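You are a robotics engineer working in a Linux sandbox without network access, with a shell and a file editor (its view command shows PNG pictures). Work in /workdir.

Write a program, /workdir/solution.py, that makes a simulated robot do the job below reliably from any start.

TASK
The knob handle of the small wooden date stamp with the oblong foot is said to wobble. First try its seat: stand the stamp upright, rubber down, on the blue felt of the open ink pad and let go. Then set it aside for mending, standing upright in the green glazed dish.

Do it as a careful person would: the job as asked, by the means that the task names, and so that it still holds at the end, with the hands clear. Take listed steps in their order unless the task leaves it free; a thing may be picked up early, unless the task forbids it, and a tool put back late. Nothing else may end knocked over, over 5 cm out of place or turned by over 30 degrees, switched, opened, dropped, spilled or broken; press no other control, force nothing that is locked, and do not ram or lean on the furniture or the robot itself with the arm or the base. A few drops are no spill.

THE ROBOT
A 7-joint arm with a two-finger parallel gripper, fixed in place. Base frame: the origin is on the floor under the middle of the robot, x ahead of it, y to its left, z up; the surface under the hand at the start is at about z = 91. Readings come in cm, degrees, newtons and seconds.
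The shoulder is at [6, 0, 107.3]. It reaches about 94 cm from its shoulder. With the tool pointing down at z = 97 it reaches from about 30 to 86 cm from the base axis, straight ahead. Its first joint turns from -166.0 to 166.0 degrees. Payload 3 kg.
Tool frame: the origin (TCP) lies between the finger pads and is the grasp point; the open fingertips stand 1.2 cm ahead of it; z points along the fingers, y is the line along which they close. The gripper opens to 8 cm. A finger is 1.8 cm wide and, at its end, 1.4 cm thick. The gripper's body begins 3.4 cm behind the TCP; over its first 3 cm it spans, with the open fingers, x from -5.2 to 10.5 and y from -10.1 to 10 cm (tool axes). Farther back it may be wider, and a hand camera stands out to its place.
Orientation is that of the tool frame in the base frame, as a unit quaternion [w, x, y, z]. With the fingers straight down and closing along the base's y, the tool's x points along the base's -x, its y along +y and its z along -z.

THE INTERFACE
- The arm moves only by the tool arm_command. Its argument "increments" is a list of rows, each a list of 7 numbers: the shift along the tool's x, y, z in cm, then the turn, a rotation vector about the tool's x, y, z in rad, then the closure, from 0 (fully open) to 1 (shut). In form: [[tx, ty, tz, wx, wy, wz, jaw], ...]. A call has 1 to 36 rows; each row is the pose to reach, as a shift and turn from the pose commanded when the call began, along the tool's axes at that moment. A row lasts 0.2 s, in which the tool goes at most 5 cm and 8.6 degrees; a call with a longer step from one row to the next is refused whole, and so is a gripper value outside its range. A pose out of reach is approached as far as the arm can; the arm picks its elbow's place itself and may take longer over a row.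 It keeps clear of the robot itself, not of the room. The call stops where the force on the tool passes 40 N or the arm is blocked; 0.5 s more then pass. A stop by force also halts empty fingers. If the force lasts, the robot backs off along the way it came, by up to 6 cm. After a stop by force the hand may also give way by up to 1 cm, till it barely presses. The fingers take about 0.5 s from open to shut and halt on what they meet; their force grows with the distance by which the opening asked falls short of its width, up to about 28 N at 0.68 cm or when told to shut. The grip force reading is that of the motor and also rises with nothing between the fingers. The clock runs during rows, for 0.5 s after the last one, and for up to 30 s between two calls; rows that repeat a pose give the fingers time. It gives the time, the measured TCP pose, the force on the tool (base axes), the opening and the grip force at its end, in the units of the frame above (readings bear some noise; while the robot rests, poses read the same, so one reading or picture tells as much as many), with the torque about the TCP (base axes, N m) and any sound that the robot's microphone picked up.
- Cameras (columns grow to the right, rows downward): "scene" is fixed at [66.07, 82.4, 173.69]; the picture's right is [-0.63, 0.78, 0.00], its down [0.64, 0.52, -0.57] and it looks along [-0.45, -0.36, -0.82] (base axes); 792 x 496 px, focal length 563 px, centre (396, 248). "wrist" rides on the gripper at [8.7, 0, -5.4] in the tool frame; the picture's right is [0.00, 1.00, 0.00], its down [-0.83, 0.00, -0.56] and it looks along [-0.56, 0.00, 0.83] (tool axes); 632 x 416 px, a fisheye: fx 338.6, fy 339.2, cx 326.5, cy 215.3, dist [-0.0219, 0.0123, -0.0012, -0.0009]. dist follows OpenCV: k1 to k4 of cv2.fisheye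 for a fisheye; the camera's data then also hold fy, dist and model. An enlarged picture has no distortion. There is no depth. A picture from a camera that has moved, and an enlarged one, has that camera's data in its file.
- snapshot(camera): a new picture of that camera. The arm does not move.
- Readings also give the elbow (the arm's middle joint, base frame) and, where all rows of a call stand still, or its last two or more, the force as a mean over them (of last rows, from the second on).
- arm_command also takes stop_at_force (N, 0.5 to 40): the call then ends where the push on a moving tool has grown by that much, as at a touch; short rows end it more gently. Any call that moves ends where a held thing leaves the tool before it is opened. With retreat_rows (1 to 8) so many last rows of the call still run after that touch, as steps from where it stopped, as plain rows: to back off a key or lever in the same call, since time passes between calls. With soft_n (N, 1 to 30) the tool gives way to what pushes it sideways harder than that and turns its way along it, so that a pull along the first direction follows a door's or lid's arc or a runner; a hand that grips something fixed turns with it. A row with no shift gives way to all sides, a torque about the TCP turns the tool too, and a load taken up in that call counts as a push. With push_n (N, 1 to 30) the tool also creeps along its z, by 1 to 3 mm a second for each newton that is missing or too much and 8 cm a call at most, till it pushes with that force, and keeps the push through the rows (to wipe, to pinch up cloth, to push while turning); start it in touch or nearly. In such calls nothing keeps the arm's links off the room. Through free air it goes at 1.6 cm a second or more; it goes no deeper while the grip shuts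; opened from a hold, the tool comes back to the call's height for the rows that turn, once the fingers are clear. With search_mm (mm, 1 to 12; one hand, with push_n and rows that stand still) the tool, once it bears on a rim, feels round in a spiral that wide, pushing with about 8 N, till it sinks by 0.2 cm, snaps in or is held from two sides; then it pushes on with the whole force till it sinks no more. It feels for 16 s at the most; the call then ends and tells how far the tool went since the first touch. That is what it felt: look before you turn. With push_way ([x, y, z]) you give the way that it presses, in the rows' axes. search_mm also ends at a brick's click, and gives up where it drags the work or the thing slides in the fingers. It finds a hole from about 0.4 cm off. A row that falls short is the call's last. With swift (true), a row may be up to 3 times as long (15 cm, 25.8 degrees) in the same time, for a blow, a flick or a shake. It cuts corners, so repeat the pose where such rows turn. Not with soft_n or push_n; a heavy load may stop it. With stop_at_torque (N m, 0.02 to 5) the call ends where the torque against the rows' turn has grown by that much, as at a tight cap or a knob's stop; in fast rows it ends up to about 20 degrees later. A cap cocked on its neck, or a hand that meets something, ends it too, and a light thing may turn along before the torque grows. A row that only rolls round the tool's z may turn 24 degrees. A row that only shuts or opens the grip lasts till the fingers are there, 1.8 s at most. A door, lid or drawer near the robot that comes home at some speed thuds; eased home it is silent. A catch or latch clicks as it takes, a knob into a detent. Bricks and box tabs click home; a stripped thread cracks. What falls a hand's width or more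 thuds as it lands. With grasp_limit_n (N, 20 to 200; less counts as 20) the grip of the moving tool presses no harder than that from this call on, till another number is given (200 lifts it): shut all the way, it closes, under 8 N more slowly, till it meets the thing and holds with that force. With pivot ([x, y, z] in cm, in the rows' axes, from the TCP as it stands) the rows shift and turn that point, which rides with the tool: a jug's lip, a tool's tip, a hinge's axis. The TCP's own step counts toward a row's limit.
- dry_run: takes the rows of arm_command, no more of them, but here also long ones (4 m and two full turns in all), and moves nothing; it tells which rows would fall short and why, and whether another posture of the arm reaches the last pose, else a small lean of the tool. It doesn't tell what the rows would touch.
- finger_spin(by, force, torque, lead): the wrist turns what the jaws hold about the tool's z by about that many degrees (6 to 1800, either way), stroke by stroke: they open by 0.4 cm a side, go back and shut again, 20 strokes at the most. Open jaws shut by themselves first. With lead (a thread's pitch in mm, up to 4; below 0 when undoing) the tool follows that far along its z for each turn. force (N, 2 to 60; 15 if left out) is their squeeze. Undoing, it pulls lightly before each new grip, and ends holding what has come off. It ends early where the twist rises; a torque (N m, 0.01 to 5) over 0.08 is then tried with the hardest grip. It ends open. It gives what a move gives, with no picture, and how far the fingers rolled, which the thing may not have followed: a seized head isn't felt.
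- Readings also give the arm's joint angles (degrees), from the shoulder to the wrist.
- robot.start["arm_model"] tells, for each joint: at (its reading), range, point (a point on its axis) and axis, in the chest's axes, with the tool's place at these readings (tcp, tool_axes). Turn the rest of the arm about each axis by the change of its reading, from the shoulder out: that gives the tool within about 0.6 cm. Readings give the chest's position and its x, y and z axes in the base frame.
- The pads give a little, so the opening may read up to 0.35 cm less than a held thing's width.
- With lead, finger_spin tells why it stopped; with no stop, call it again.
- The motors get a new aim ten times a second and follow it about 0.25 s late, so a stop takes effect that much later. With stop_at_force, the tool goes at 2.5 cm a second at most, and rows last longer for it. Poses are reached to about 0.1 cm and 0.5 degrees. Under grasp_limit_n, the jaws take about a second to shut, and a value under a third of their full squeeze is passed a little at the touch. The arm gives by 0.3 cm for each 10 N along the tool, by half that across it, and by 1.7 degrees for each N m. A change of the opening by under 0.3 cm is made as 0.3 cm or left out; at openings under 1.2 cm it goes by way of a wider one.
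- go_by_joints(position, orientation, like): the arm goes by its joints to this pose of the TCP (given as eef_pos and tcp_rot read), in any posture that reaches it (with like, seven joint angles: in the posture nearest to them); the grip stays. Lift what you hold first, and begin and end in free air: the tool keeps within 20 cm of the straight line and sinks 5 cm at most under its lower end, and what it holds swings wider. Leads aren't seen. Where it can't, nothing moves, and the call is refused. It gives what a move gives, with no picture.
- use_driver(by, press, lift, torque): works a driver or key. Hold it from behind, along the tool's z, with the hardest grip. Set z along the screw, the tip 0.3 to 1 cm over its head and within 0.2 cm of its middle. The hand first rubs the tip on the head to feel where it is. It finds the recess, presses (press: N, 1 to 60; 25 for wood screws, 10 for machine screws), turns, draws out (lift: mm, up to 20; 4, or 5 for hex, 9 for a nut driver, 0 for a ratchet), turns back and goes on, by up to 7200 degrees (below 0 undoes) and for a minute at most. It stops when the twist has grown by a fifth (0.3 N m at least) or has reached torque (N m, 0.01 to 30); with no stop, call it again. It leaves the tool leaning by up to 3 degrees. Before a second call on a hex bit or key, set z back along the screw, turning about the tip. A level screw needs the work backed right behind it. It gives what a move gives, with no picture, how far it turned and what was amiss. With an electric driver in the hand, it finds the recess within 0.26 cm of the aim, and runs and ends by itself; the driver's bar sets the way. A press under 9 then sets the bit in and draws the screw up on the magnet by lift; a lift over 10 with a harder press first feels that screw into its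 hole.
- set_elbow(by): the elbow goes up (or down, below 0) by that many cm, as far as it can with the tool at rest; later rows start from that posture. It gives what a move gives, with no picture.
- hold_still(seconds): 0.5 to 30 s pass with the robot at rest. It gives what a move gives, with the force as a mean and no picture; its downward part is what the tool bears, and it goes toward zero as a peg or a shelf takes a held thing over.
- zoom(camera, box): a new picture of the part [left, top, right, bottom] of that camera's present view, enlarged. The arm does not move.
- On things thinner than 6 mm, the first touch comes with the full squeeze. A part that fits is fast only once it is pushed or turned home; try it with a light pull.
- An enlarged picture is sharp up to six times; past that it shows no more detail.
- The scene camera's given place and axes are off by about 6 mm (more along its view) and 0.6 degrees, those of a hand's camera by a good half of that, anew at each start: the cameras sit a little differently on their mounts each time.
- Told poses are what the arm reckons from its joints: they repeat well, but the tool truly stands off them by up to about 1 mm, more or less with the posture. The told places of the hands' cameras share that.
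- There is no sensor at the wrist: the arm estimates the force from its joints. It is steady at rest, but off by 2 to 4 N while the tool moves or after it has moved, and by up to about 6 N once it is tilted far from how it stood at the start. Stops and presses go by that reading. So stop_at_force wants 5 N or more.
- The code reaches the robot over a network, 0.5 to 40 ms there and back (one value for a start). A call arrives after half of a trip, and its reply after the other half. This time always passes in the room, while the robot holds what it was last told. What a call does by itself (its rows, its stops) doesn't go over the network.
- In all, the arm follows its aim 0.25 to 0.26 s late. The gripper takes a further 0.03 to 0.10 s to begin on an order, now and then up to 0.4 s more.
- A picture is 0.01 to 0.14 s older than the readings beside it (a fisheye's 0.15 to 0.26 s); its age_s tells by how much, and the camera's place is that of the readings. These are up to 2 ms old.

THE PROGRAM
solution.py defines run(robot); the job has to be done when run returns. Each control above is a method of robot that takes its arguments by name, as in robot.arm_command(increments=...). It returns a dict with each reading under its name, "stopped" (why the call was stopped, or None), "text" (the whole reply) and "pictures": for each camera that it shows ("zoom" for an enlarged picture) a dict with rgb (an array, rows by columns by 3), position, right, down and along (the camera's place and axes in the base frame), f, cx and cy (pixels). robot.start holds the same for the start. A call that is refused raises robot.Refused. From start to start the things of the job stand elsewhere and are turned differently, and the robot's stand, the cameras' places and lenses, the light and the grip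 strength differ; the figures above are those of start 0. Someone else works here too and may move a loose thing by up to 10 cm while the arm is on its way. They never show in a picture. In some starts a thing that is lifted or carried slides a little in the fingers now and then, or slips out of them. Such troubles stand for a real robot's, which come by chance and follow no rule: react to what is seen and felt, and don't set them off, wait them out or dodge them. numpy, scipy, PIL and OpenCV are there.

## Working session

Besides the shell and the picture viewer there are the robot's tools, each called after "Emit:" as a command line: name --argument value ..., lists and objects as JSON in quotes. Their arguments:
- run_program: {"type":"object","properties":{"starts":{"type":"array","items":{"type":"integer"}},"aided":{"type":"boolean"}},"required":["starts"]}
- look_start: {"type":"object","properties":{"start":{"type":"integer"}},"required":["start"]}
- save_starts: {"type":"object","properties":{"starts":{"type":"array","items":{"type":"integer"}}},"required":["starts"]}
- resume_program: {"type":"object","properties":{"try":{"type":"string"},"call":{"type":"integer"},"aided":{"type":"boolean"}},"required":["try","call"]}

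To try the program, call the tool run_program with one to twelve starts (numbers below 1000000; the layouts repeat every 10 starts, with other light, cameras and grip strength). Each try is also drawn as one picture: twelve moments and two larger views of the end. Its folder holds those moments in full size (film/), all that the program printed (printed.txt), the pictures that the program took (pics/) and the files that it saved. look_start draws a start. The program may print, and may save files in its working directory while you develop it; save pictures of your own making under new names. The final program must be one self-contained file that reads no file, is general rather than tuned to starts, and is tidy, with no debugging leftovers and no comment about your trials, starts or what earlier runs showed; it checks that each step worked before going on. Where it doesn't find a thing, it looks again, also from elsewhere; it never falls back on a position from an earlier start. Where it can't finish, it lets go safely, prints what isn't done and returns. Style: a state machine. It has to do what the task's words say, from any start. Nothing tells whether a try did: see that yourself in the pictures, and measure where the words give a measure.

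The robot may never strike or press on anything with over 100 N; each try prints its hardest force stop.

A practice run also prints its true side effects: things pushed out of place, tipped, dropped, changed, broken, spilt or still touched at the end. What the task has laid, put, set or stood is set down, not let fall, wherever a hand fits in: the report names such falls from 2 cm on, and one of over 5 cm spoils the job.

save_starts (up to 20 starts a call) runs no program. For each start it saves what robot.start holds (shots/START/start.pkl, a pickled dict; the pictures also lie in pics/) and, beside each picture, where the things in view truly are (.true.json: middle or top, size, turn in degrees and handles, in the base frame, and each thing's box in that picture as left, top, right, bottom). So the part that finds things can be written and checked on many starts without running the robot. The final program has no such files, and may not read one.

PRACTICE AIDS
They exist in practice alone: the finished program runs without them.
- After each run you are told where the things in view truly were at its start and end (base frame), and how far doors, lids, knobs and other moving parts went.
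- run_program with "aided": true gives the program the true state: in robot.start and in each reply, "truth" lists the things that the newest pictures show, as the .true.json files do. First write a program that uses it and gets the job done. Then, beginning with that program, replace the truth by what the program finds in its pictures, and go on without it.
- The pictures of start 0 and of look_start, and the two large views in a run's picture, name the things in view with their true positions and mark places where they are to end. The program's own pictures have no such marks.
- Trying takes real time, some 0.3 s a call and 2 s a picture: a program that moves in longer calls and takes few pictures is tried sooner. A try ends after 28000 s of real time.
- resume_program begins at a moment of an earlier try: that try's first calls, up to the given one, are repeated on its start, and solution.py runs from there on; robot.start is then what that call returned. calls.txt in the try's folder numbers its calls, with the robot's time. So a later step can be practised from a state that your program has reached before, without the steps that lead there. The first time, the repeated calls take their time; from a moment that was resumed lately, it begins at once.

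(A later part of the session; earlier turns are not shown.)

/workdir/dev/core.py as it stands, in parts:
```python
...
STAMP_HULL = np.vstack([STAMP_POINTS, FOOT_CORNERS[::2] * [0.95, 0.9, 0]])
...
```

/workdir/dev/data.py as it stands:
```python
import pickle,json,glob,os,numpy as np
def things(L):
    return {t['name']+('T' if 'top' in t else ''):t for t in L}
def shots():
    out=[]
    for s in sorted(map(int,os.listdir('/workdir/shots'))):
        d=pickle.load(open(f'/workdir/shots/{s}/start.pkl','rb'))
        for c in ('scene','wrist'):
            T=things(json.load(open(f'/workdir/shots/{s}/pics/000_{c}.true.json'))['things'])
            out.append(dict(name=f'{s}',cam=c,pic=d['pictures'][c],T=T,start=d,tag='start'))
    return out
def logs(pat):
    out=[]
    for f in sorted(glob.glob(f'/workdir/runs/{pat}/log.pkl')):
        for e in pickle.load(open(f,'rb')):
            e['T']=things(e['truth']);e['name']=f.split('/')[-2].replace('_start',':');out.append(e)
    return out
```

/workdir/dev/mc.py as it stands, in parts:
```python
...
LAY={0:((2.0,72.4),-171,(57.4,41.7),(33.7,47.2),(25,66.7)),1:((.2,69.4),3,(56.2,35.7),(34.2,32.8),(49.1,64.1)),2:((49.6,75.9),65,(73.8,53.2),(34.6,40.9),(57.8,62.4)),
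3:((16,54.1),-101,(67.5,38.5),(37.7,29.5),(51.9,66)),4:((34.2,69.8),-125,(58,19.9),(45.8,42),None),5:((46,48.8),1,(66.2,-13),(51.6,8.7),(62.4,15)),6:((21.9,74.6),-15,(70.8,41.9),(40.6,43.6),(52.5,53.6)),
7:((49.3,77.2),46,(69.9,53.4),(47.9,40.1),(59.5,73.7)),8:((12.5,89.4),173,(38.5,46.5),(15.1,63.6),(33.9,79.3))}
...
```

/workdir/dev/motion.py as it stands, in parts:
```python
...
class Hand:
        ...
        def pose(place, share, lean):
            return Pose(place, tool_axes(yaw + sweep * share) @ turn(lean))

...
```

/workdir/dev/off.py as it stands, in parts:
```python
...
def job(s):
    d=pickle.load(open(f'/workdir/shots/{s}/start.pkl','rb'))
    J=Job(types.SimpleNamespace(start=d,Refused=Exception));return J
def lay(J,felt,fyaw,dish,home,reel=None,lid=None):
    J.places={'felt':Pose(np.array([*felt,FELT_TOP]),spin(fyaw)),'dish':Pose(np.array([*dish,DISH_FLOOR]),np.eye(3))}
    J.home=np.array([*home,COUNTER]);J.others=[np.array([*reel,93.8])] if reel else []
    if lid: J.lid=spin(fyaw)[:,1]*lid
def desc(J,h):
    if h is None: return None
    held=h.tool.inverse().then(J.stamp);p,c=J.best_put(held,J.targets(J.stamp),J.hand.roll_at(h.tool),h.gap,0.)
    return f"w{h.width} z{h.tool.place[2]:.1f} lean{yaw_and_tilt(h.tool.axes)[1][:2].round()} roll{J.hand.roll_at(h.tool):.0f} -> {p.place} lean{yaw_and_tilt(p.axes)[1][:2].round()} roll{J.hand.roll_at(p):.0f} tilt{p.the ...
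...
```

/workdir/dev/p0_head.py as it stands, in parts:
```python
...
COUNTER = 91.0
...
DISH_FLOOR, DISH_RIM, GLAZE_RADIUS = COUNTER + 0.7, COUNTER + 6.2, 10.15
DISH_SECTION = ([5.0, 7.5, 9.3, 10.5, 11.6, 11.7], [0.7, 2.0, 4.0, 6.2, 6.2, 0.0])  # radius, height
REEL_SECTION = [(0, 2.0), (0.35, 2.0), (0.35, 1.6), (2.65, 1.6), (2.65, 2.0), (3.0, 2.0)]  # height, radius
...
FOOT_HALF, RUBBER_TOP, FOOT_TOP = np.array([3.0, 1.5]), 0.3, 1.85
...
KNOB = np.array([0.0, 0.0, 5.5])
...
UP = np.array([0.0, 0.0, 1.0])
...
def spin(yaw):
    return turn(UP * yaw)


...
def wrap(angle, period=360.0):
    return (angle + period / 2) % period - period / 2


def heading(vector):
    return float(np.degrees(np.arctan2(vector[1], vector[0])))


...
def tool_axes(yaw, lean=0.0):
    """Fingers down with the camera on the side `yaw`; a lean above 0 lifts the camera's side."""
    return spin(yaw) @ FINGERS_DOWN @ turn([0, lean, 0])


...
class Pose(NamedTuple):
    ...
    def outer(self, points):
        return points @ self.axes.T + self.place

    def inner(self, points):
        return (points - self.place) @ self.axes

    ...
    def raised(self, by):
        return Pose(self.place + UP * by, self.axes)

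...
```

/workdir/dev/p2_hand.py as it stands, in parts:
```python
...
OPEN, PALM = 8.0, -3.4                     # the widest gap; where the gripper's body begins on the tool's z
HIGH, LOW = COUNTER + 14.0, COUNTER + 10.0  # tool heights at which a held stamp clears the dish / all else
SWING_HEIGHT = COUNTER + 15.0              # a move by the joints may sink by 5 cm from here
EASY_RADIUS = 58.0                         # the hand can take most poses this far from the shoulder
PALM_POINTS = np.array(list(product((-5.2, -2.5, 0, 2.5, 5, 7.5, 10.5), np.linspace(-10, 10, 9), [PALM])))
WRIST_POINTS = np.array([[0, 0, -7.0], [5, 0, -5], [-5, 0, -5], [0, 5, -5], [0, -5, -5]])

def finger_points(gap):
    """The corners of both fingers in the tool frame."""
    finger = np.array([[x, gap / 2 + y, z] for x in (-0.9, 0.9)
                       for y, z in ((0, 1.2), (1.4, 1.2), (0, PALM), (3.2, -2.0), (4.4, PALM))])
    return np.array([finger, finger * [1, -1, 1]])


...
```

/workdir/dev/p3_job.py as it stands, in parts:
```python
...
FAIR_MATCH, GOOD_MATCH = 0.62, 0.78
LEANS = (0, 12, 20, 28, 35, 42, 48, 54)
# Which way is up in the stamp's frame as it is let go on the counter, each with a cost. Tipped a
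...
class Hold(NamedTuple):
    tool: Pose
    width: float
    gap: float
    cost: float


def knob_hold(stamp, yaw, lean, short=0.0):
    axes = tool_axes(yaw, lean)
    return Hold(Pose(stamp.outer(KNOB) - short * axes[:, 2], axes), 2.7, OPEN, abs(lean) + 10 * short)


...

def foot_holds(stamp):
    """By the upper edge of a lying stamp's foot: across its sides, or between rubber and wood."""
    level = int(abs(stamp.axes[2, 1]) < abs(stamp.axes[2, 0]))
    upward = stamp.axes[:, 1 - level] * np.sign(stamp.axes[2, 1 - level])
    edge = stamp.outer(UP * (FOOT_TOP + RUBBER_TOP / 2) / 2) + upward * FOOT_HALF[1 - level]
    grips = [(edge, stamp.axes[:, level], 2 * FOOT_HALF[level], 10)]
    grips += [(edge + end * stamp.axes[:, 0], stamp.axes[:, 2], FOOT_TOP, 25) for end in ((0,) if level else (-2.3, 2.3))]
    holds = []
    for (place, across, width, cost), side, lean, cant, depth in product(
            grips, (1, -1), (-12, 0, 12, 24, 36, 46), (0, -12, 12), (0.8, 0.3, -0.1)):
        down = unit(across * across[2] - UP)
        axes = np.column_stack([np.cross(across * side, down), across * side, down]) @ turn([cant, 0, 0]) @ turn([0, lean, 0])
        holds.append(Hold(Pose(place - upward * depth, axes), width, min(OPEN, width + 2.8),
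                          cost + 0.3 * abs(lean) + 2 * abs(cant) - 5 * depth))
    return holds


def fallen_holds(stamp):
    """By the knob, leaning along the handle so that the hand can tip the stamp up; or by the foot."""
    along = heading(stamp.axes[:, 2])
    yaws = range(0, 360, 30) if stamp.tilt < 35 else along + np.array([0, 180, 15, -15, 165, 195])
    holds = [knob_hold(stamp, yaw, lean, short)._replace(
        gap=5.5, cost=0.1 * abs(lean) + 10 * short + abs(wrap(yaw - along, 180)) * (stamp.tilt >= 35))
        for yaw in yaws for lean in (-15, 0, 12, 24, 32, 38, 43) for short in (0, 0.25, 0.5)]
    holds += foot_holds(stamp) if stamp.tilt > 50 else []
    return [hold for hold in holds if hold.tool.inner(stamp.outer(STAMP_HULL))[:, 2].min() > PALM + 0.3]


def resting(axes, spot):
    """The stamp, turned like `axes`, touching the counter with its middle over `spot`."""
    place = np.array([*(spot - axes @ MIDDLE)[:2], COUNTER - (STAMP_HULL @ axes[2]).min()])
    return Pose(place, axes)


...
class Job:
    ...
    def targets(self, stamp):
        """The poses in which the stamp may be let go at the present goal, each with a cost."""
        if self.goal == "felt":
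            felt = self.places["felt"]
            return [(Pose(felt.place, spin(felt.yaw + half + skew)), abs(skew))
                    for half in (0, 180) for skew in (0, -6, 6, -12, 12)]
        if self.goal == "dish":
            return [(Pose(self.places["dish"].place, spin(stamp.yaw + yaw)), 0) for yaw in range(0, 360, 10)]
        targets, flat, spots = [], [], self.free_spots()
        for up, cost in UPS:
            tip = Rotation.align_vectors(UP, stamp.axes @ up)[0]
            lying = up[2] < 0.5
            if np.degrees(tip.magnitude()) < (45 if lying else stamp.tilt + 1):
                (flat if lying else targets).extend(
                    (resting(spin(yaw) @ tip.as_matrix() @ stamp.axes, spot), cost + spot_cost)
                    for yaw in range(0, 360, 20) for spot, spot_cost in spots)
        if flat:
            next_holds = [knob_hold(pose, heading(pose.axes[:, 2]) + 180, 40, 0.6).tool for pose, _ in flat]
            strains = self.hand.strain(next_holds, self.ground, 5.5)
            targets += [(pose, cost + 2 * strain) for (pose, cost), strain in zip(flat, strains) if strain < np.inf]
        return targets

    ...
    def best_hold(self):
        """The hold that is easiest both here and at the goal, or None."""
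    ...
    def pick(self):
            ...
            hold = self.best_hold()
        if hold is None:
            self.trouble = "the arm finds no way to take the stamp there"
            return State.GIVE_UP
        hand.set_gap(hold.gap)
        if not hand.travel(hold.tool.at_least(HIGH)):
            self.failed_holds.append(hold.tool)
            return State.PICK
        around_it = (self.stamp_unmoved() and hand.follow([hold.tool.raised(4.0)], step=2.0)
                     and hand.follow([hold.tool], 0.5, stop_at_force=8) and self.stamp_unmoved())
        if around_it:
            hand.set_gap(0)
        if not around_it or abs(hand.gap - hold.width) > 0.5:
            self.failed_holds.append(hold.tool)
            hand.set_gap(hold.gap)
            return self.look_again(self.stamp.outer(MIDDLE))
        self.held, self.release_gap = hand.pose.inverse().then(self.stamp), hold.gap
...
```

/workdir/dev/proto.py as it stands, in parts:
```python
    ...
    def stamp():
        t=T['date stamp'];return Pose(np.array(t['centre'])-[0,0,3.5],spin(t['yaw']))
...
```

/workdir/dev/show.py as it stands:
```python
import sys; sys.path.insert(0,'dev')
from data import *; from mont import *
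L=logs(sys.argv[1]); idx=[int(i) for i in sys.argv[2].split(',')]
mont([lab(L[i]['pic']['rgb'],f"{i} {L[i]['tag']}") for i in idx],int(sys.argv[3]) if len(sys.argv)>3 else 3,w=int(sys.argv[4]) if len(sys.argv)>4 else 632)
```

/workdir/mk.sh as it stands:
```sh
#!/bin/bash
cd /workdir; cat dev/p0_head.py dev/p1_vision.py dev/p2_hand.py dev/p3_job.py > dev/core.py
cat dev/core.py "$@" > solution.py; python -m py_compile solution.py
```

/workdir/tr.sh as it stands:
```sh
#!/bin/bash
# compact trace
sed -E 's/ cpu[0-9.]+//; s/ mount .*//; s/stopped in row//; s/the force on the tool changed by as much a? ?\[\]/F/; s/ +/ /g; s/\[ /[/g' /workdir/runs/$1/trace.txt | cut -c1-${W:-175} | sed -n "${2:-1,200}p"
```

```bash
cd /workdir && cp -r dev dev_bak_ridge 2>/dev/null; python - <<'E'
import re
p='dev/p2_hand.py';s=open(p).read()
s=s.replace('''PALM_POINTS = np.array(list(product((-5.2, -2.5, 0, 2.5, 5, 7.5, 10.5), np.linspace(-10, 10, 9), [PALM])))
''','''# The underside of the gripper's body and of its camera, in rows across the tool.
PALM_POINTS = np.array([(x, y, z) for x, half_width, z in (
    (-5.2, 5, -4.2), (-3, 10, -4.7), (-1.5, 10, PALM), (1.5, 10, PALM), (3, 10, -4.7), (5.5, 7, -4.2), (8, 7, -4.2),
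    (10.5, 7, -5)) for y in np.linspace(-half_width, half_width, 11)])
''')
s=s.replace("HIGH, LOW = COUNTER + 14.0, COUNTER + 10.0","HIGH, LOW = COUNTER + 14.0, COUNTER + 10.0")
open(p,'w').write(s)
p='dev/p0_head.py';s=open(p).read()
s=s.replace("10.5, 11.6, 11.7]","10.5, 11.9, 12.0]")
open(p,'w').write(s)
p='dev/p3_job.py';s=open(p).read()
a=s.index('def knob_hold');b=s.index('def foot_holds')
s=s[:a]+'''def neck_hold(stamp, axes, short=0.0):
    """Between foot and knob, so that the upright stamp hangs by its knob; `short` draws the hand back."""
    overhang = -(finger_points(0) @ axes.T @ stamp.axes[:, 2]).min()
    tool = Pose(stamp.outer(UP * (FOOT_TOP + 0.35 + overhang)), axes)
    short = max(short, PALM + 0.35 - tool.inner(stamp.outer(STAMP_HULL))[:, 2].min())
    return Hold(Pose(tool.place - short * axes[:, 2], axes), 1.75, OPEN, 10 * short if short < 0.75 else np.inf)


def knob_hold(stamp, axes, short=0.0):
    """By the knob's widest part: it keeps the hand higher, but only friction holds the stamp."""
    return Hold(Pose(stamp.outer(KNOB) - short * axes[:, 2], axes), 2.7, OPEN, KNOB_HOLD_COST + 10 * short)


def standing_holds(stamp):
    return [hold(stamp, tool_axes(yaw, lean)).dearer(lean)
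            for hold, yaw, lean in product((neck_hold, knob_hold), range(0, 360, 10), LEANS)]


'''+s[b:]
s=s.replace('''    gap: float
    cost: float
''','''    gap: float
    cost: float

    def dearer(self, by):
        return self._replace(cost=self.cost + by)
''')
a=s.index('def fallen_holds');b=s.index('def resting')
s=s[:a]+'''def fallen_holds(stamp):
    """By the handle, leaning along it so that the hand can tip the stamp up; or by the foot."""
    along = heading(stamp.axes[:, 2])
    yaws = range(0, 360, 30) if stamp.tilt < 35 else along + np.array([0, 180, 15, -15, 165, 195])
    holds = [hold(stamp, tool_axes(yaw, lean), short)._replace(gap=5.5).dearer(
        0.1 * abs(lean) + abs(wrap(yaw - along, 180)) * (stamp.tilt >= 35))
        for hold, yaw, lean, short in product((neck_hold, knob_hold), yaws, (-15, 0, 12, 24, 32, 38, 43), (0, 0.25, 0.5))]
    holds += foot_holds(stamp) if stamp.tilt > 50 else []
    return [hold for hold in holds if hold.tool.inner(stamp.outer(STAMP_HULL))[:, 2].min() > PALM + 0.3]


'''+s[b:]
s=s.replace("LEANS = (0, 12, 20, 28, 35, 42, 48, 54)","LEANS = (0, 12, 20, 26, 31, 35, 39, 43, 48, 54)\nKNOB_HOLD_COST = 60")
s=s.replace("next_holds = [knob_hold(pose, heading(pose.axes[:, 2]) + 180, 40, 0.6).tool for pose, _ in flat]","next_holds = [neck_hold(pose, tool_axes(heading(pose.axes[:, 2]) + 180, 40), 0.6).tool for pose, _ in flat]")
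s=s.replace("hold.tool.raised(4.0)","hold.tool.raised(5.5)")
open(p,'w').write(s)
E
./mk.sh dev/dbg.py; cat > dev/t_plan.py <<'E'
import sys;sys.path.insert(0,'dev')
from mc import *
for k in LAY:
    J=job(k);lay(J,*LAY[k],lid=1)
    import json
    T=things(json.load(open(f'/workdir/shots/{k}/pics/000_scene.true.json'))['things'])
    y=T.get('date stamp',{}).get('yaw',0)
    J.stamp=Pose(J.home,spin(y));J.goal='felt';t=time.time();h=J.best_hold();print(k,'felt',desc(J,h),f'{time.time()-t:.1f}')
    J.stamp=J.places['felt'];J.goal='dish';t=time.time();h=J.best_hold();print(k,'dish',desc(J,h),f'{time.time()-t:.1f}')
E
python dev/t_plan.py
```

```text
0 felt w1.75 z94.9 lean[0. 0.] roll80 -> [ 2.  72.4 96.3] lean[0. 0.] roll-13 tilt0 c4 0.5
0 dish w1.75 z96.3 lean[0. 0.] roll83 -> [57.4 41.7 95.6] lean[0. 0.] roll79 tilt0 c0 0.4
1 felt w1.75 z94.9 lean[0. 0.] roll89 -> [ 0.2 69.4 96.3] lean[0. 0.] roll93 tilt0 c2 0.4
1 dish w1.75 z96.3 lean[0. 0.] roll85 -> [56.2 35.7 95.6] lean[0. 0.] roll85 tilt0 c0 0.5
2 felt w1.75 z94.7 lean[-0. 35.] roll-5 -> [49.6 75.9 96.1] lean[ 0. 35.] roll-176 tilt0 c7 2.8
2 dish w1.75 z96.1 lean[-0. 31.] roll-180 -> [73.8  53.2  95.39] lean[-0. 31.] roll-172 tilt0 c11 0.8
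3 felt w1.75 z94.9 lean[0. 0.] roll3 -> [16.  54.1 96.3] lean[0. 0.] roll81 tilt0 c3 0.5
3 dish w1.75 z96.3 lean[0. 0.] roll30 -> [67.5 38.5 95.6] lean[0. 0.] roll32 tilt0 c0 0.5
4 felt w1.75 z94.9 lean[0. 0.] roll17 -> [34.2 69.8 96.3] lean[0. 0.] roll79 tilt0 c3 0.4
4 dish w1.75 z96.3 lean[0. 0.] roll18 -> [58.  19.9 95.6] lean[0. 0.] roll21 tilt0 c0 0.5
5 felt w1.75 z94.9 lean[0. 0.] roll41 -> [46.  48.8 96.3] lean[0. 0.] roll16 tilt0 c1 0.4
5 dish w1.75 z96.3 lean[0. 0.] roll41 -> [ 66.2 -13.   95.6] lean[0. 0.] roll38 tilt0 c0 0.5
6 felt w1.75 z94.9 lean[0. 0.] roll22 -> [21.9 74.6 96.3] lean[0. 0.] roll86 tilt0 c6 0.8
6 dish w1.75 z96.3 lean[ 0. 12.] roll-102 -> [70.73 41.94 95.62] lean[ 0. 12.] roll-117 tilt0 c1 1.3
7 felt w1.75 z94.7 lean[ 0. 39.] roll-116 -> [49.3 77.2 96.1] lean[ 0. 39.] roll-173 tilt0 c3 3.3
7 dish w1.75 z96.1 lean[-0. 35.] roll-179 -> [69.9 53.4 95.4] lean[ 0. 35.] roll-170 tilt0 c14 0.9
8 felt w1.75 z94.7 lean[-0. 39.] roll-158 -> [12.5 89.4 96.1] lean[ 0. 39.] roll-176 tilt0 c8 3.6
8 dish w1.75 z96.1 lean[-0. 35.] roll-174 -> [38.5 46.5 95.4] lean[ 0. 35.] roll-175 tilt0 c16 1.0
```

Emit:
run_program --starts '[2,7,8,9,10,11,13,15]' --aided true

```text
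start 2: the program ran to its end; ended at 105 s after 79 calls; force stops 0; side effects: none; picture: runs/015_start2/film.png
truly, at the start (base frame, cm): date stamp middle [34.6, 40.9, 94.5], turned 69.0 degrees; ink pad top [49.6, 75.9, 92.4], turned 65.0 degrees; quince bowl top [73.8, 53.2, 91.7], turned 155.0 degrees
truly, at the end (base frame, cm): date stamp middle [73.9, 53.2, 95.2], turned -143.0 degrees; ink pad top [49.6, 75.9, 92.4], turned 64.0 degrees; quince bowl top [73.8, 53.2, 91.7], turned 155.0 degrees; green glazed dish middle [73.8, 53.2, 94.1], turned 155.0 degrees; wick reel middle [57.8, 62.4, 92.5], turned -45.0 degrees
Done: the stamp stood free on the felt and now stands in the dish.

start 7: the program ran to its end; ended at 106 s after 79 calls; force stops 0; side effects: none; picture: runs/015_start7/film.png
truly, at the start (base frame, cm): date stamp middle [47.9, 40.1, 94.5], turned 152.0 degrees; ink pad top [49.3, 77.2, 92.4], turned 46.0 degrees; quince bowl top [69.9, 53.4, 91.7], turned 4.0 degrees
truly, at the end (base frame, cm): date stamp middle [70.2, 53.4, 95.2], turned -162.0 degrees; ink pad top [49.4, 77.2, 92.4], turned 46.0 degrees; quince bowl top [69.9, 53.4, 91.7], turned 4.0 degrees; green glazed dish middle [69.9, 53.4, 94.1], turned 4.0 degrees; platter drawer middle [82.7, 42.9, 77.6], slid to 0.0 (shut 0.0, open 47.0); wick reel middle [59.5, 73.7, 92.5], turned -45.0 degrees
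truly, parts that move: platter drawer slides from 0 (shut) to 470 (open) mm: 0 at the start, 0 to 0 on the way, 0 at the end
Done: the stamp stood free on the felt and now stands in the dish.

start 8: the program ran to its end; ended at 101 s after 76 calls; force stops 0; side effects: none; picture: runs/015_start8/film.png
truly, at the start (base frame, cm): date stamp middle [15.1, 63.6, 94.5], turned -29.0 degrees; ink pad top [12.5, 89.4, 92.4], turned 173.0 degrees; quince bowl top [38.5, 46.5, 91.7], turned 66.0 degrees; green glazed dish middle [38.5, 46.5, 94.1], turned 66.0 degrees
truly, at the end (base frame, cm): date stamp middle [38.1, 47.1, 95.2], turned -37.0 degrees; ink pad top [12.4, 89.4, 92.4], turned 173.0 degrees; quince bowl top [38.5, 46.5, 91.7], turned 66.0 degrees; green glazed dish middle [38.5, 46.5, 94.1], turned 66.0 degrees; wick reel middle [33.9, 79.3, 92.5], turned -45.0 degrees
Done: the stamp stood free on the felt and now stands in the dish.

start 9: the program ran to its end; ended at 95 s after 75 calls; force stops 0; side effects: none; picture: runs/015_start9/film.png
truly, at the start (base frame, cm): date stamp middle [18.7, 39.1, 94.5], turned -153.0 degrees; ink pad top [16.1, 82.9, 92.4], turned 91.0 degrees; quince bowl top [55.6, 40.9, 91.7], turned -25.0 degrees; wick reel middle [32.0, 60.2, 92.5], turned -45.0 degrees; green glazed dish middle [55.6, 40.9, 94.1], turned -25.0 degrees
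truly, at the end (base frame, cm): date stamp middle [55.9, 41.1, 95.2], turned -130.0 degrees; ink pad top [16.1, 83.0, 92.4], turned 91.0 degrees; quince bowl top [55.6, 40.9, 91.7], turned -25.0 degrees; green glazed dish middle [55.6, 40.9, 94.1], turned -25.0 degrees; wick reel middle [32.0, 60.2, 92.5], turned -45.0 degrees
Done: the stamp stood free on the felt and now stands in the dish.

start 10: the program ran to its end; ended at 84 s after 72 calls; force stops 0; side effects: none; picture: runs/015_start10/film.png
truly, at the start (base frame, cm): date stamp middle [33.7, 47.2, 94.5], turned -117.0 degrees; ink pad top [2.0, 72.4, 92.4], turned -171.0 degrees; quince bowl top [57.4, 41.7, 91.7], turned -31.0 degrees; wick reel middle [25.0, 66.7, 92.5], turned 0.0 degrees; green glazed dish middle [57.4, 41.7, 94.1], turned -31.0 degrees
truly, at the end (base frame, cm): date stamp middle [57.5, 40.8, 95.2], turned 145.0 degrees; ink pad top [2.0, 72.4, 92.4], turned -171.0 degrees; quince bowl top [57.4, 41.7, 91.7], turned -31.0 degrees; green glazed dish middle [57.4, 41.7, 94.1], turned -31.0 degrees
Done: the stamp stood free on the felt and now stands in the dish.

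start 11: the program ran to its end; ended at 86 s after 72 calls; force stops 0; side effects: none; picture: runs/015_start11/film.png
truly, at the start (base frame, cm): date stamp middle [34.2, 32.8, 94.5], turned 140.0 degrees; ink pad top [0.2, 69.4, 92.4], turned 3.0 degrees; quince bowl top [56.2, 35.7, 91.7], turned 66.0 degrees; green glazed dish middle [56.2, 35.7, 94.1], turned 66.0 degrees; wick reel middle [49.1, 64.1, 92.5], turned -45.0 degrees
truly, at the end (base frame, cm): date stamp middle [55.8, 36.0, 95.2], turned 122.0 degrees; ink pad top [0.2, 69.4, 92.4], turned 3.0 degrees; quince bowl top [56.2, 35.7, 91.7], turned 66.0 degrees; green glazed dish middle [56.2, 35.7, 94.1], turned 66.0 degrees; wick reel middle [49.1, 64.1, 92.5], turned -45.0 degrees
Done: the stamp stood free on the felt and now stands in the dish.

start 13: the program ran to its end; ended at 83 s after 71 calls; force stops 0; side effects: none; picture: runs/015_start13/film.png
truly, at the start (base frame, cm): date stamp middle [37.7, 29.5, 94.5], turned 120.0 degrees; ink pad top [15.9, 54.1, 92.4], turned -101.0 degrees; quince bowl top [67.5, 38.6, 91.7], turned 108.0 degrees; green glazed dish middle [67.5, 38.6, 94.1], turned 108.0 degrees
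truly, at the end (base frame, cm): date stamp middle [68.1, 38.0, 95.2], turned 30.0 degrees; ink pad top [15.9, 54.2, 92.4], turned -101.0 degrees; quince bowl top [67.5, 38.6, 91.7], turned 108.0 degrees; green glazed dish middle [67.5, 38.6, 94.1], turned 108.0 degrees; wick reel middle [51.9, 66.1, 92.5], turned -45.0 degrees
Done: the stamp stood free on the felt and now stands in the dish.

start 15: the program ran to its end; ended at 83 s after 70 calls; force stops 0; side effects: none; picture: runs/015_start15/film.png
truly, at the start (base frame, cm): date stamp middle [51.6, 8.7, 94.5], turned 116.0 degrees; ink pad top [46.0, 48.8, 92.4], turned 1.0 degrees; quince bowl top [66.2, -13.0, 91.7], turned 122.0 degrees; wick reel middle [62.4, 15.0, 92.5], turned -90.0 degrees; ink pad middle [45.9, 52.4, 91.8], turned 1.0 degrees
truly, at the end (base frame, cm): date stamp middle [67.0, -13.5, 95.2], turned 118.0 degrees; ink pad top [46.0, 48.8, 92.4], turned 1.0 degrees; quince bowl top [66.2, -13.0, 91.7], turned 122.0 degrees; green glazed dish middle [66.2, -13.0, 94.1], turned 122.0 degrees; wick reel middle [62.4, 15.0, 92.5], turned -90.0 degrees
Done: the stamp stood free on the felt and now stands in the dish.
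```

```bash
cd /workdir && for s in 2 7 8 10 11 15; do echo == $s; W=150 ./tr.sh 015_start$s 1,40 | grep -v "^ fit" | sed -E 's/ q\[.*//'; done
```

```text
== 2
survey->INSPECT c9 t12 pic3 None felt0.1 dish0.3 gap7.99 z115.5 lean30
inspect->PICK c16 t20 pic5 None err[0.08 0.12 0.14] dyaw1 tilt0/0 true[34.6, 40.9, 94.5] gap7.99 z112.9 lean0
pick->CARRY c25 t35 pic8 felt err[-0.17 -0.13 -0.12] dyaw3 tilt0/4 true[34.8, 41.1, 101.0] felt0.1 gap1.78 z101.1 lean39
carry->CARRY c30 t43 pic10 felt err[-0.04 0.18 -0.03] dyaw3 tilt2/4 true[49.5, 75.7, 100.8] felt0.1 gap1.78 z101.0 lean39
carry->CARRY c32 t44 pic11 felt err[0.04 0.14 -0.05] dyaw1 tilt3/4 true[49.8, 75.9, 98.0] felt0.4 gap1.78 z98.1 lean39
carry->SET_DOWN c33 t44 pic12 felt err[0.04 0.1 -0.06] dyaw0 tilt3/4 true[49.8, 75.9, 98.0] felt0.4 gap1.78 z98.1 lean39
 stop: 12: F [49.89, 76.09, 96.26] [-1.4, 0.6, 1.9] gap 1.78
set_down->INSPECT c37 t51 pic12 felt err[-0.3 0.01 0.2 ] dyaw5 tilt4/0 true[50.1, 75.9, 95.9] felt0.4 gap7.97 z96.2 lean39
inspect->PICK c48 t66 pic14 felt err[0.14 0.17 0.13] dyaw3 tilt0/0 true[50.1, 75.9, 95.9] felt0.3 gap7.97 z110.0 lean-20
pick->CARRY c58 t81 pic17 dish err[0.05 0.19 0.08] dyaw3 tilt0/1 true[50.2, 75.9, 104.7] dish0.3 gap1.92 z105.0 lean35
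carry->CARRY c62 t84 pic19 dish err[0.06 0.19 0.1 ] dyaw3 tilt1/1 true[73.9, 53.3, 104.7] dish0.3 gap1.92 z105.0 lean35
carry->CARRY c64 t86 pic20 dish err[0.06 0.15 0.11] dyaw3 tilt2/2 true[73.9, 53.3, 97.1] dish0.3 gap1.92 z97.4 lean35
carry->SET_DOWN c65 t86 pic21 dish err[0.06 0.16 -0.03] dyaw2 tilt2/2 true[73.9, 53.3, 97.2] dish0.2 gap1.92 z97.4 lean35
 stop: 14: F [74.13, 53.45, 95.48] [0.5, 1.8, 2.0] gap 1.9
set_down->INSPECT c69 t94 pic21 dish err[0.11 0.19 0.01] dyaw2 tilt2/0 true[73.9, 53.2, 95.2] dish0.2 gap7.99 z95.5 lean35
inspect->DONE c79 t105 pic23 dish err[0.15 0.23 0.03] dyaw-0 tilt0/0 true[73.9, 53.2, 95.2] dish0.1 gap7.99 z109.9 lean-20
== 7
survey->INSPECT c10 t13 pic3 None felt0.1 dish0.1 gap7.99 z115.4 lean30
inspect->PICK c17 t21 pic5 None err[-0.19 -0.03 0.04] dyaw-0 tilt0/0 true[47.9, 40.1, 94.5] gap7.99 z112.9 lean-0
pick->CARRY c26 t35 pic8 felt err[0.18 -0.04 -0.28] dyaw-0 tilt0/5 true[47.6, 40.1, 101.0] felt0.1 gap1.82 z101.0 lean39
carry->CARRY c30 t40 pic10 felt err[0.11 0.02 -0.31] dyaw-2 tilt0/3 true[49.3, 77.2, 101.1] felt0.1 gap1.82 z101.0 lean31
carry->CARRY c32 t41 pic11 felt err[-0.02 -0.07 -0.34] dyaw-0 tilt4/3 true[49.6, 77.6, 98.2] felt0.2 gap1.82 z98.2 lean31
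carry->SET_DOWN c33 t41 pic12 felt err[-0.1 -0.05 -0.4 ] dyaw1 tilt5/3 true[49.6, 77.5, 98.2] felt0.1 gap1.82 z98.2 lean31
 stop: 15: F [49.8, 77.72, 96.05] [0.3, -0.1, 0.3] gap 1.82
set_down->INSPECT c37 t49 pic12 felt err[-0.08 -0.07 -0.21] dyaw2 tilt4/0 true[49.7, 77.5, 95.9] felt0.1 gap7.97 z96.1 lean31
inspect->PICK c48 t66 pic14 felt err[-0.21 -0.06 0.01] dyaw1 tilt0/0 true[49.7, 77.5, 95.9] felt0.4 gap7.97 z110.1 lean-20
pick->CARRY c58 t82 pic17 dish err[-0.06 -0.02 -0.06] dyaw1 tilt0/1 true[49.5, 77.5, 105.0] dish0.6 gap1.91 z105.0 lean35
carry->CARRY c62 t85 pic19 dish err[-0.15 0. -0.02] dyaw0 tilt1/1 true[69.7, 52.9, 105.0] dish0.6 gap1.91 z105.1 lean35
carry->CARRY c64 t88 pic20 dish err[-0.12 0.02 -0.05] dyaw-0 tilt2/1 true[70.2, 53.5, 97.3] dish0.1 gap1.91 z97.3 lean35
carry->SET_DOWN c65 t88 pic21 dish err[-0.13 0.02 0.04] dyaw0 tilt1/1 true[70.2, 53.5, 97.2] dish0.1 gap1.91 z97.3 lean35
 stop: 14: F [70.04, 53.52, 95.28] [-0.6, 0.2, -1.2] gap 1.91
set_down->INSPECT c69 t95 pic21 dish err[-0.13 0.09 -0. ] dyaw-1 tilt2/0 true[70.2, 53.4, 95.2] dish0.1 gap7.99 z95.3 lean35
inspect->DONE c79 t106 pic23 dish err[-0.13 0.08 -0.09] dyaw-0 tilt0/0 true[70.2, 53.4, 95.2] dish0.4 gap7.99 z110.1 lean-20
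== 8
survey->INSPECT c9 t11 pic3 None felt0.2 dish0.5 gap8.0 z113.4 lean45
inspect->PICK c16 t19 pic5 None err[0.03 -0.18 0.11] dyaw0 tilt0/0 true[15.1, 63.6, 94.5] gap8.0 z112.9 lean0
pick->CARRY c25 t34 pic8 felt err[-0.18 0.06 -0.04] dyaw2 tilt0/3 true[15.3, 63.4, 100.8] felt0.1 gap2.0 z100.9 lean39
carry->CARRY c29 t37 pic10 felt err[-0.15 -0.01 -0.06] dyaw2 tilt0/3 true[12.6, 89.3, 101.0] felt0.1 gap1.97 z101.1 lean39
carry->CARRY c31 t38 pic11 felt err[-0.16 -0.12 -0.06] dyaw2 tilt2/3 true[12.9, 89.7, 97.9] felt0.2 gap1.97 z98.0 lean39
carry->SET_DOWN c32 t38 pic12 felt err[-0.14 -0.13 -0.07] dyaw0 tilt2/3 true[12.9, 89.7, 97.9] felt0.2 gap1.97 z98.0 lean39
 stop: 14: F [12.87, 89.79, 96.0] [-0.3, -0.5, -0.2] gap 1.94
set_down->INSPECT c36 t46 pic12 felt err[-0.08 -0.15 -0.1 ] dyaw-1 tilt3/0 true[12.9, 89.8, 95.9] felt0.3 gap7.95 z96.1 lean39
inspect->PICK c47 t61 pic14 felt err[0.08 -0.06 0.07] dyaw-1 tilt0/0 true[12.9, 89.8, 95.9] felt0.5 gap7.95 z110.0 lean-20
pick->CARRY c57 t78 pic17 dish err[0.09 0.05 -0.2 ] dyaw-1 tilt0/3 true[12.8, 89.7, 105.0] dish0.5 gap1.86 z105.0 lean35
carry->CARRY c61 t83 pic19 dish err[0.01 -0.15 -0.11] dyaw-0 tilt1/3 true[38.7, 46.2, 105.1] dish0.5 gap1.86 z105.1 lean35
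carry->CARRY c63 t85 pic20 dish err[-0. -0.18 -0.07] dyaw0 tilt1/3 true[38.7, 46.5, 97.3] dish0.3 gap1.86 z97.4 lean35
carry->SET_DOWN c64 t85 pic21 dish err[0.02 -0.19 -0.06] dyaw-0 tilt1/3 true[38.7, 46.5, 97.3] dish0.2 gap1.86 z97.4 lean35
 stop: 12: F [38.75, 46.63, 95.31] [1.1, 0.2, 0.9] gap 1.86
set_down->INSPECT c68 t92 pic21 dish err[0.64 -0.7 -0.01] dyaw-0 tilt1/0 true[38.1, 47.1, 95.2] dish0.2 gap7.95 z95.3 lean35
inspect->DONE c76 t101 pic23 dish err[0.16 -0.07 -0.06] dyaw1 tilt0/0 true[38.1, 47.1, 95.2] dish0.4 gap7.95 z112.9 lean0
== 10
survey->INSPECT c8 t8 pic3 None felt0.1 dish0.2 gap8.0 z115.0 lean0
inspect->PICK c15 t17 pic5 None err[-0.07 0.01 0.09] dyaw-1 tilt0/0 true[33.7, 47.2, 94.5] gap8.0 z112.8 lean-0
pick->CARRY c24 t28 pic8 felt err[0.05 0.02 0.03] dyaw-1 tilt0/1 true[33.6, 47.2, 100.7] felt0.1 gap2.04 z101.1 lean-0
carry->CARRY c28 t32 pic10 felt err[0.06 0.07 0.14] dyaw-1 tilt1/1 true[1.8, 72.2, 100.5] felt0.1 gap2.08 z101.0 lean0
carry->CARRY c30 t33 pic11 felt err[0.08 0.09 0.08] dyaw-0 tilt1/1 true[1.9, 72.0, 97.8] felt0.3 gap2.08 z98.2 lean0
carry->SET_DOWN c31 t33 pic12 felt err[0.11 0.14 0.1 ] dyaw-0 tilt2/1 true[1.9, 72.0, 97.8] felt0.1 gap2.08 z98.2 lean0
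 stop: 12: F [1.84, 72.12, 96.43] [0.8, -1.4, 2.2] gap 2.08
set_down->INSPECT c35 t40 pic12 felt err[0.1 0.15 0.19] dyaw-0 tilt2/0 true[1.8, 72.1, 95.9] felt0.1 gap8.0 z96.4 lean-0
inspect->PICK c43 t48 pic14 felt err[0.02 0.16 -0.1 ] dyaw-1 tilt0/0 true[1.8, 72.1, 95.9] felt0.1 gap8.0 z112.9 lean-0
pick->CARRY c52 t59 pic17 dish err[-0.08 0.12 -0.28] dyaw-6 tilt0/2 true[1.9, 72.1, 104.9] dish0.4 gap1.8 z105.0 lean-0
carry->CARRY c57 t66 pic19 dish err[-0.05 0.3 -0.12] dyaw-1 tilt1/2 true[57.0, 41.4, 105.0] dish0.4 gap1.8 z105.1 lean-0
carry->CARRY c59 t68 pic20 dish err[-0.09 0.37 -0.18] dyaw-1 tilt1/2 true[57.6, 41.1, 97.4] dish0.2 gap1.8 z97.4 lean-0
carry->SET_DOWN c60 t68 pic21 dish err[-0.11 0.38 -0.21] dyaw-1 tilt1/2 true[57.6, 41.1, 97.4] dish0.5 gap1.8 z97.4 lean-0
 stop: 13: F [57.67, 40.88, 95.35] [1.5, -0.7, 1.7] gap 1.8
set_down->INSPECT c64 t75 pic21 dish err[0.01 0.37 -0.07] dyaw-1 tilt1/0 true[57.5, 40.8, 95.2] dish0.5 gap8.0 z95.3 lean-0
inspect->DONE c72 t84 pic23 dish err[-0. 0.04 -0.12] dyaw-0 tilt0/0 true[57.5, 40.8, 95.2] dish0.2 gap8.0 z112.9 lean0
== 11
survey->INSPECT c9 t10 pic3 None felt0.3 dish0.4 gap7.99 z115.0 lean0
inspect->PICK c15 t18 pic5 None err[0.1 0.11 0.16] dyaw0 tilt0/0 true[34.2, 32.8, 94.5] gap7.99 z112.9 lean-0
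pick->CARRY c24 t28 pic8 felt err[0.04 0.06 0.04] dyaw-1 tilt0/1 true[34.3, 32.8, 100.5] felt0.3 gap2.1 z101.0 lean0
carry->CARRY c28 t33 pic10 felt err[-0.07 0.09 0.1 ] dyaw0 tilt0/1 true[0.1, 69.2, 100.7] felt0.3 gap2.09 z101.2 lean-0
carry->CARRY c30 t35 pic11 felt err[-0.04 0.15 0.13] dyaw0 tilt1/1 true[0.5, 69.0, 97.8] felt0.4 gap2.09 z98.3 lean0
carry->SET_DOWN c31 t35 pic12 felt err[-0.05 0.14 0.13] dyaw0 tilt1/1 true[0.5, 69.0, 97.8] felt0.6 gap2.09 z98.3 lean0
 stop: 11: F [0.7, 68.98, 96.43] [-0.9, 1.1, 1.7] gap 2.09
set_down->INSPECT c35 t41 pic12 felt err[-0.09 0.17 0.11] dyaw0 tilt1/0 true[0.8, 68.8, 95.9] felt0.6 gap7.98 z96.4 lean0
inspect->PICK c43 t50 pic14 felt err[0.04 0.09 -0.07] dyaw-0 tilt0/0 true[0.8, 68.8, 95.9] felt0.2 gap7.98 z113.0 lean-0
pick->CARRY c52 t61 pic17 dish err[0.03 0.12 -0.11] dyaw-0 tilt0/0 true[0.8, 68.8, 104.8] dish0.0 gap1.9 z105.1 lean-0
carry->CARRY c57 t68 pic19 dish err[0.16 -0.05 -0.02] dyaw-1 tilt2/1 true[56.0, 35.9, 104.7] dish0.0 gap1.9 z105.0 lean-0
carry->CARRY c59 t69 pic20 dish err[0.39 -0.04 -0.05] dyaw-1 tilt3/0 true[55.7, 36.0, 97.3] dish0.2 gap1.9 z97.6 lean-0
carry->SET_DOWN c60 t69 pic21 dish err[0.29 -0.07 -0.03] dyaw0 tilt3/0 true[55.8, 36.0, 97.3] dish0.3 gap1.9 z97.6 lean-0
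 stop: 13: F [55.94, 36.02, 95.48] [-0.3, -0.3, 0.6] gap 1.89
set_down->INSPECT c64 t76 pic21 dish err[0.33 -0.05 -0.02] dyaw0 tilt3/0 true[55.8, 36.0, 95.2] dish0.3 gap7.99 z95.5 lean-0
inspect->DONE c72 t86 pic23 dish err[0.09 0.05 -0.02] dyaw-1 tilt0/0 true[55.8, 36.0, 95.2] dish0.1 gap7.99 z112.9 lean-0
== 15
survey->INSPECT c7 t8 pic3 None felt0.4 dish0.5 gap7.99 z115.0 lean-0
inspect->PICK c13 t17 pic5 None err[0.06 -0.03 0.08] dyaw0 tilt0/0 true[51.6, 8.7, 94.5] gap7.99 z112.9 lean-0
pick->CARRY c22 t27 pic8 felt err[-0.02 -0.02 0.02] dyaw0 tilt0/1 true[51.6, 8.7, 100.5] felt0.4 gap2.07 z101.0 lean-0
carry->CARRY c26 t31 pic10 felt err[-0.04 0.16 -0.3 ] dyaw2 tilt1/1 true[46.6, 48.6, 100.6] felt0.4 gap1.8 z100.8 lean-0
carry->CARRY c28 t32 pic11 felt err[-0.09 0.21 -0.24] dyaw0 tilt2/1 true[46.2, 47.9, 98.1] felt0.5 gap1.8 z98.2 lean-0
carry->SET_DOWN c29 t32 pic12 felt err[-0.09 0.28 -0.22] dyaw-0 tilt3/1 true[46.2, 47.9, 98.1] felt0.5 gap1.8 z98.2 lean-0
 stop: 17: F [46.29, 47.99, 96.03] [1.0, 0.2, 0.5] gap 1.8
set_down->INSPECT c33 t40 pic12 felt err[-0.06 0.27 -0.24] dyaw0 tilt3/0 true[46.3, 47.9, 95.9] felt0.5 gap7.99 z96.0 lean-0
inspect->PICK c41 t49 pic14 felt err[0.02 -0.09 -0.07] dyaw-1 tilt0/0 true[46.3, 47.9, 95.9] felt0.2 gap7.99 z112.9 lean-0
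pick->CARRY c50 t59 pic17 dish err[0.05 -0.01 -0.1 ] dyaw-1 tilt0/2 true[46.2, 47.8, 104.5] dish0.3 gap2.01 z104.9 lean-0
carry->CARRY c55 t66 pic19 dish err[-0.02 -0.03 -0.05] dyaw-1 tilt4/2 true[66.1, -12.9, 104.5] dish0.3 gap2.01 z104.9 lean-0
carry->CARRY c57 t67 pic20 dish err[0.06 -0.02 -0.19] dyaw1 tilt4/2 true[66.7, -13.3, 97.4] dish0.4 gap2.01 z97.7 lean0
carry->SET_DOWN c58 t67 pic21 dish err[0.08 0. -0.17] dyaw1 tilt4/2 true[66.7, -13.3, 97.4] dish0.6 gap2.01 z97.7 lean0
 stop: 13: F [67.05, -13.55, 95.59] [2.1, 0.8, 0.0] gap 2.01
set_down->INSPECT c62 t75 pic21 dish err[0.05 0.04 -0.11] dyaw1 tilt5/0 true[67.0, -13.5, 95.2] dish0.6 gap7.96 z95.6 lean-0
inspect->DONE c70 t83 pic23 dish err[0.08 0.06 -0.15] dyaw1 tilt0/0 true[67.0, -13.5, 95.2] dish0.2 gap7.96 z112.9 lean0
```

```bash
cd /workdir && ls runs/015_start8 runs/015_start8/pics | head -30; sed -n 60,76p runs/015_start8/calls.txt | cut -c1-250; python dev/show.py 015_start8 19,20,21,22 2 632
```

```text
runs/015_start8:
calls.txt
film
film.png
log.pkl
pics
printed.txt
solution.py
trace.txt

runs/015_start8/pics:
000_scene.json
000_scene.png
000_wrist.json
000_wrist.png
001_scene.json
001_scene.png
005_wrist.json
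005_wrist.png
010_wrist.json
010_wrist.png
015_wrist.json
015_wrist.png
018_wrist.json
018_wrist.png
020_scene.json
020_scene.png
024_wrist.json
024_wrist.png
028_wrist.json
60 78.1 s dry_run
61 83.1 s arm_command
62 83.1 s snapshot
63 85.1 s arm_command
64 85.2 s snapshot
65 86.4 s arm_command
66 89.2 s arm_command
67 90.5 s arm_command
68 92.1 s hold_still
69 93.6 s arm_command
70 94.6 s arm_command
71 96.5 s go_by_joints
72 97.5 s hold_still
73 97.5 s snapshot
74 100.3 s go_by_joints
75 101.3 s hold_still
76 101.4 s snapshot
```

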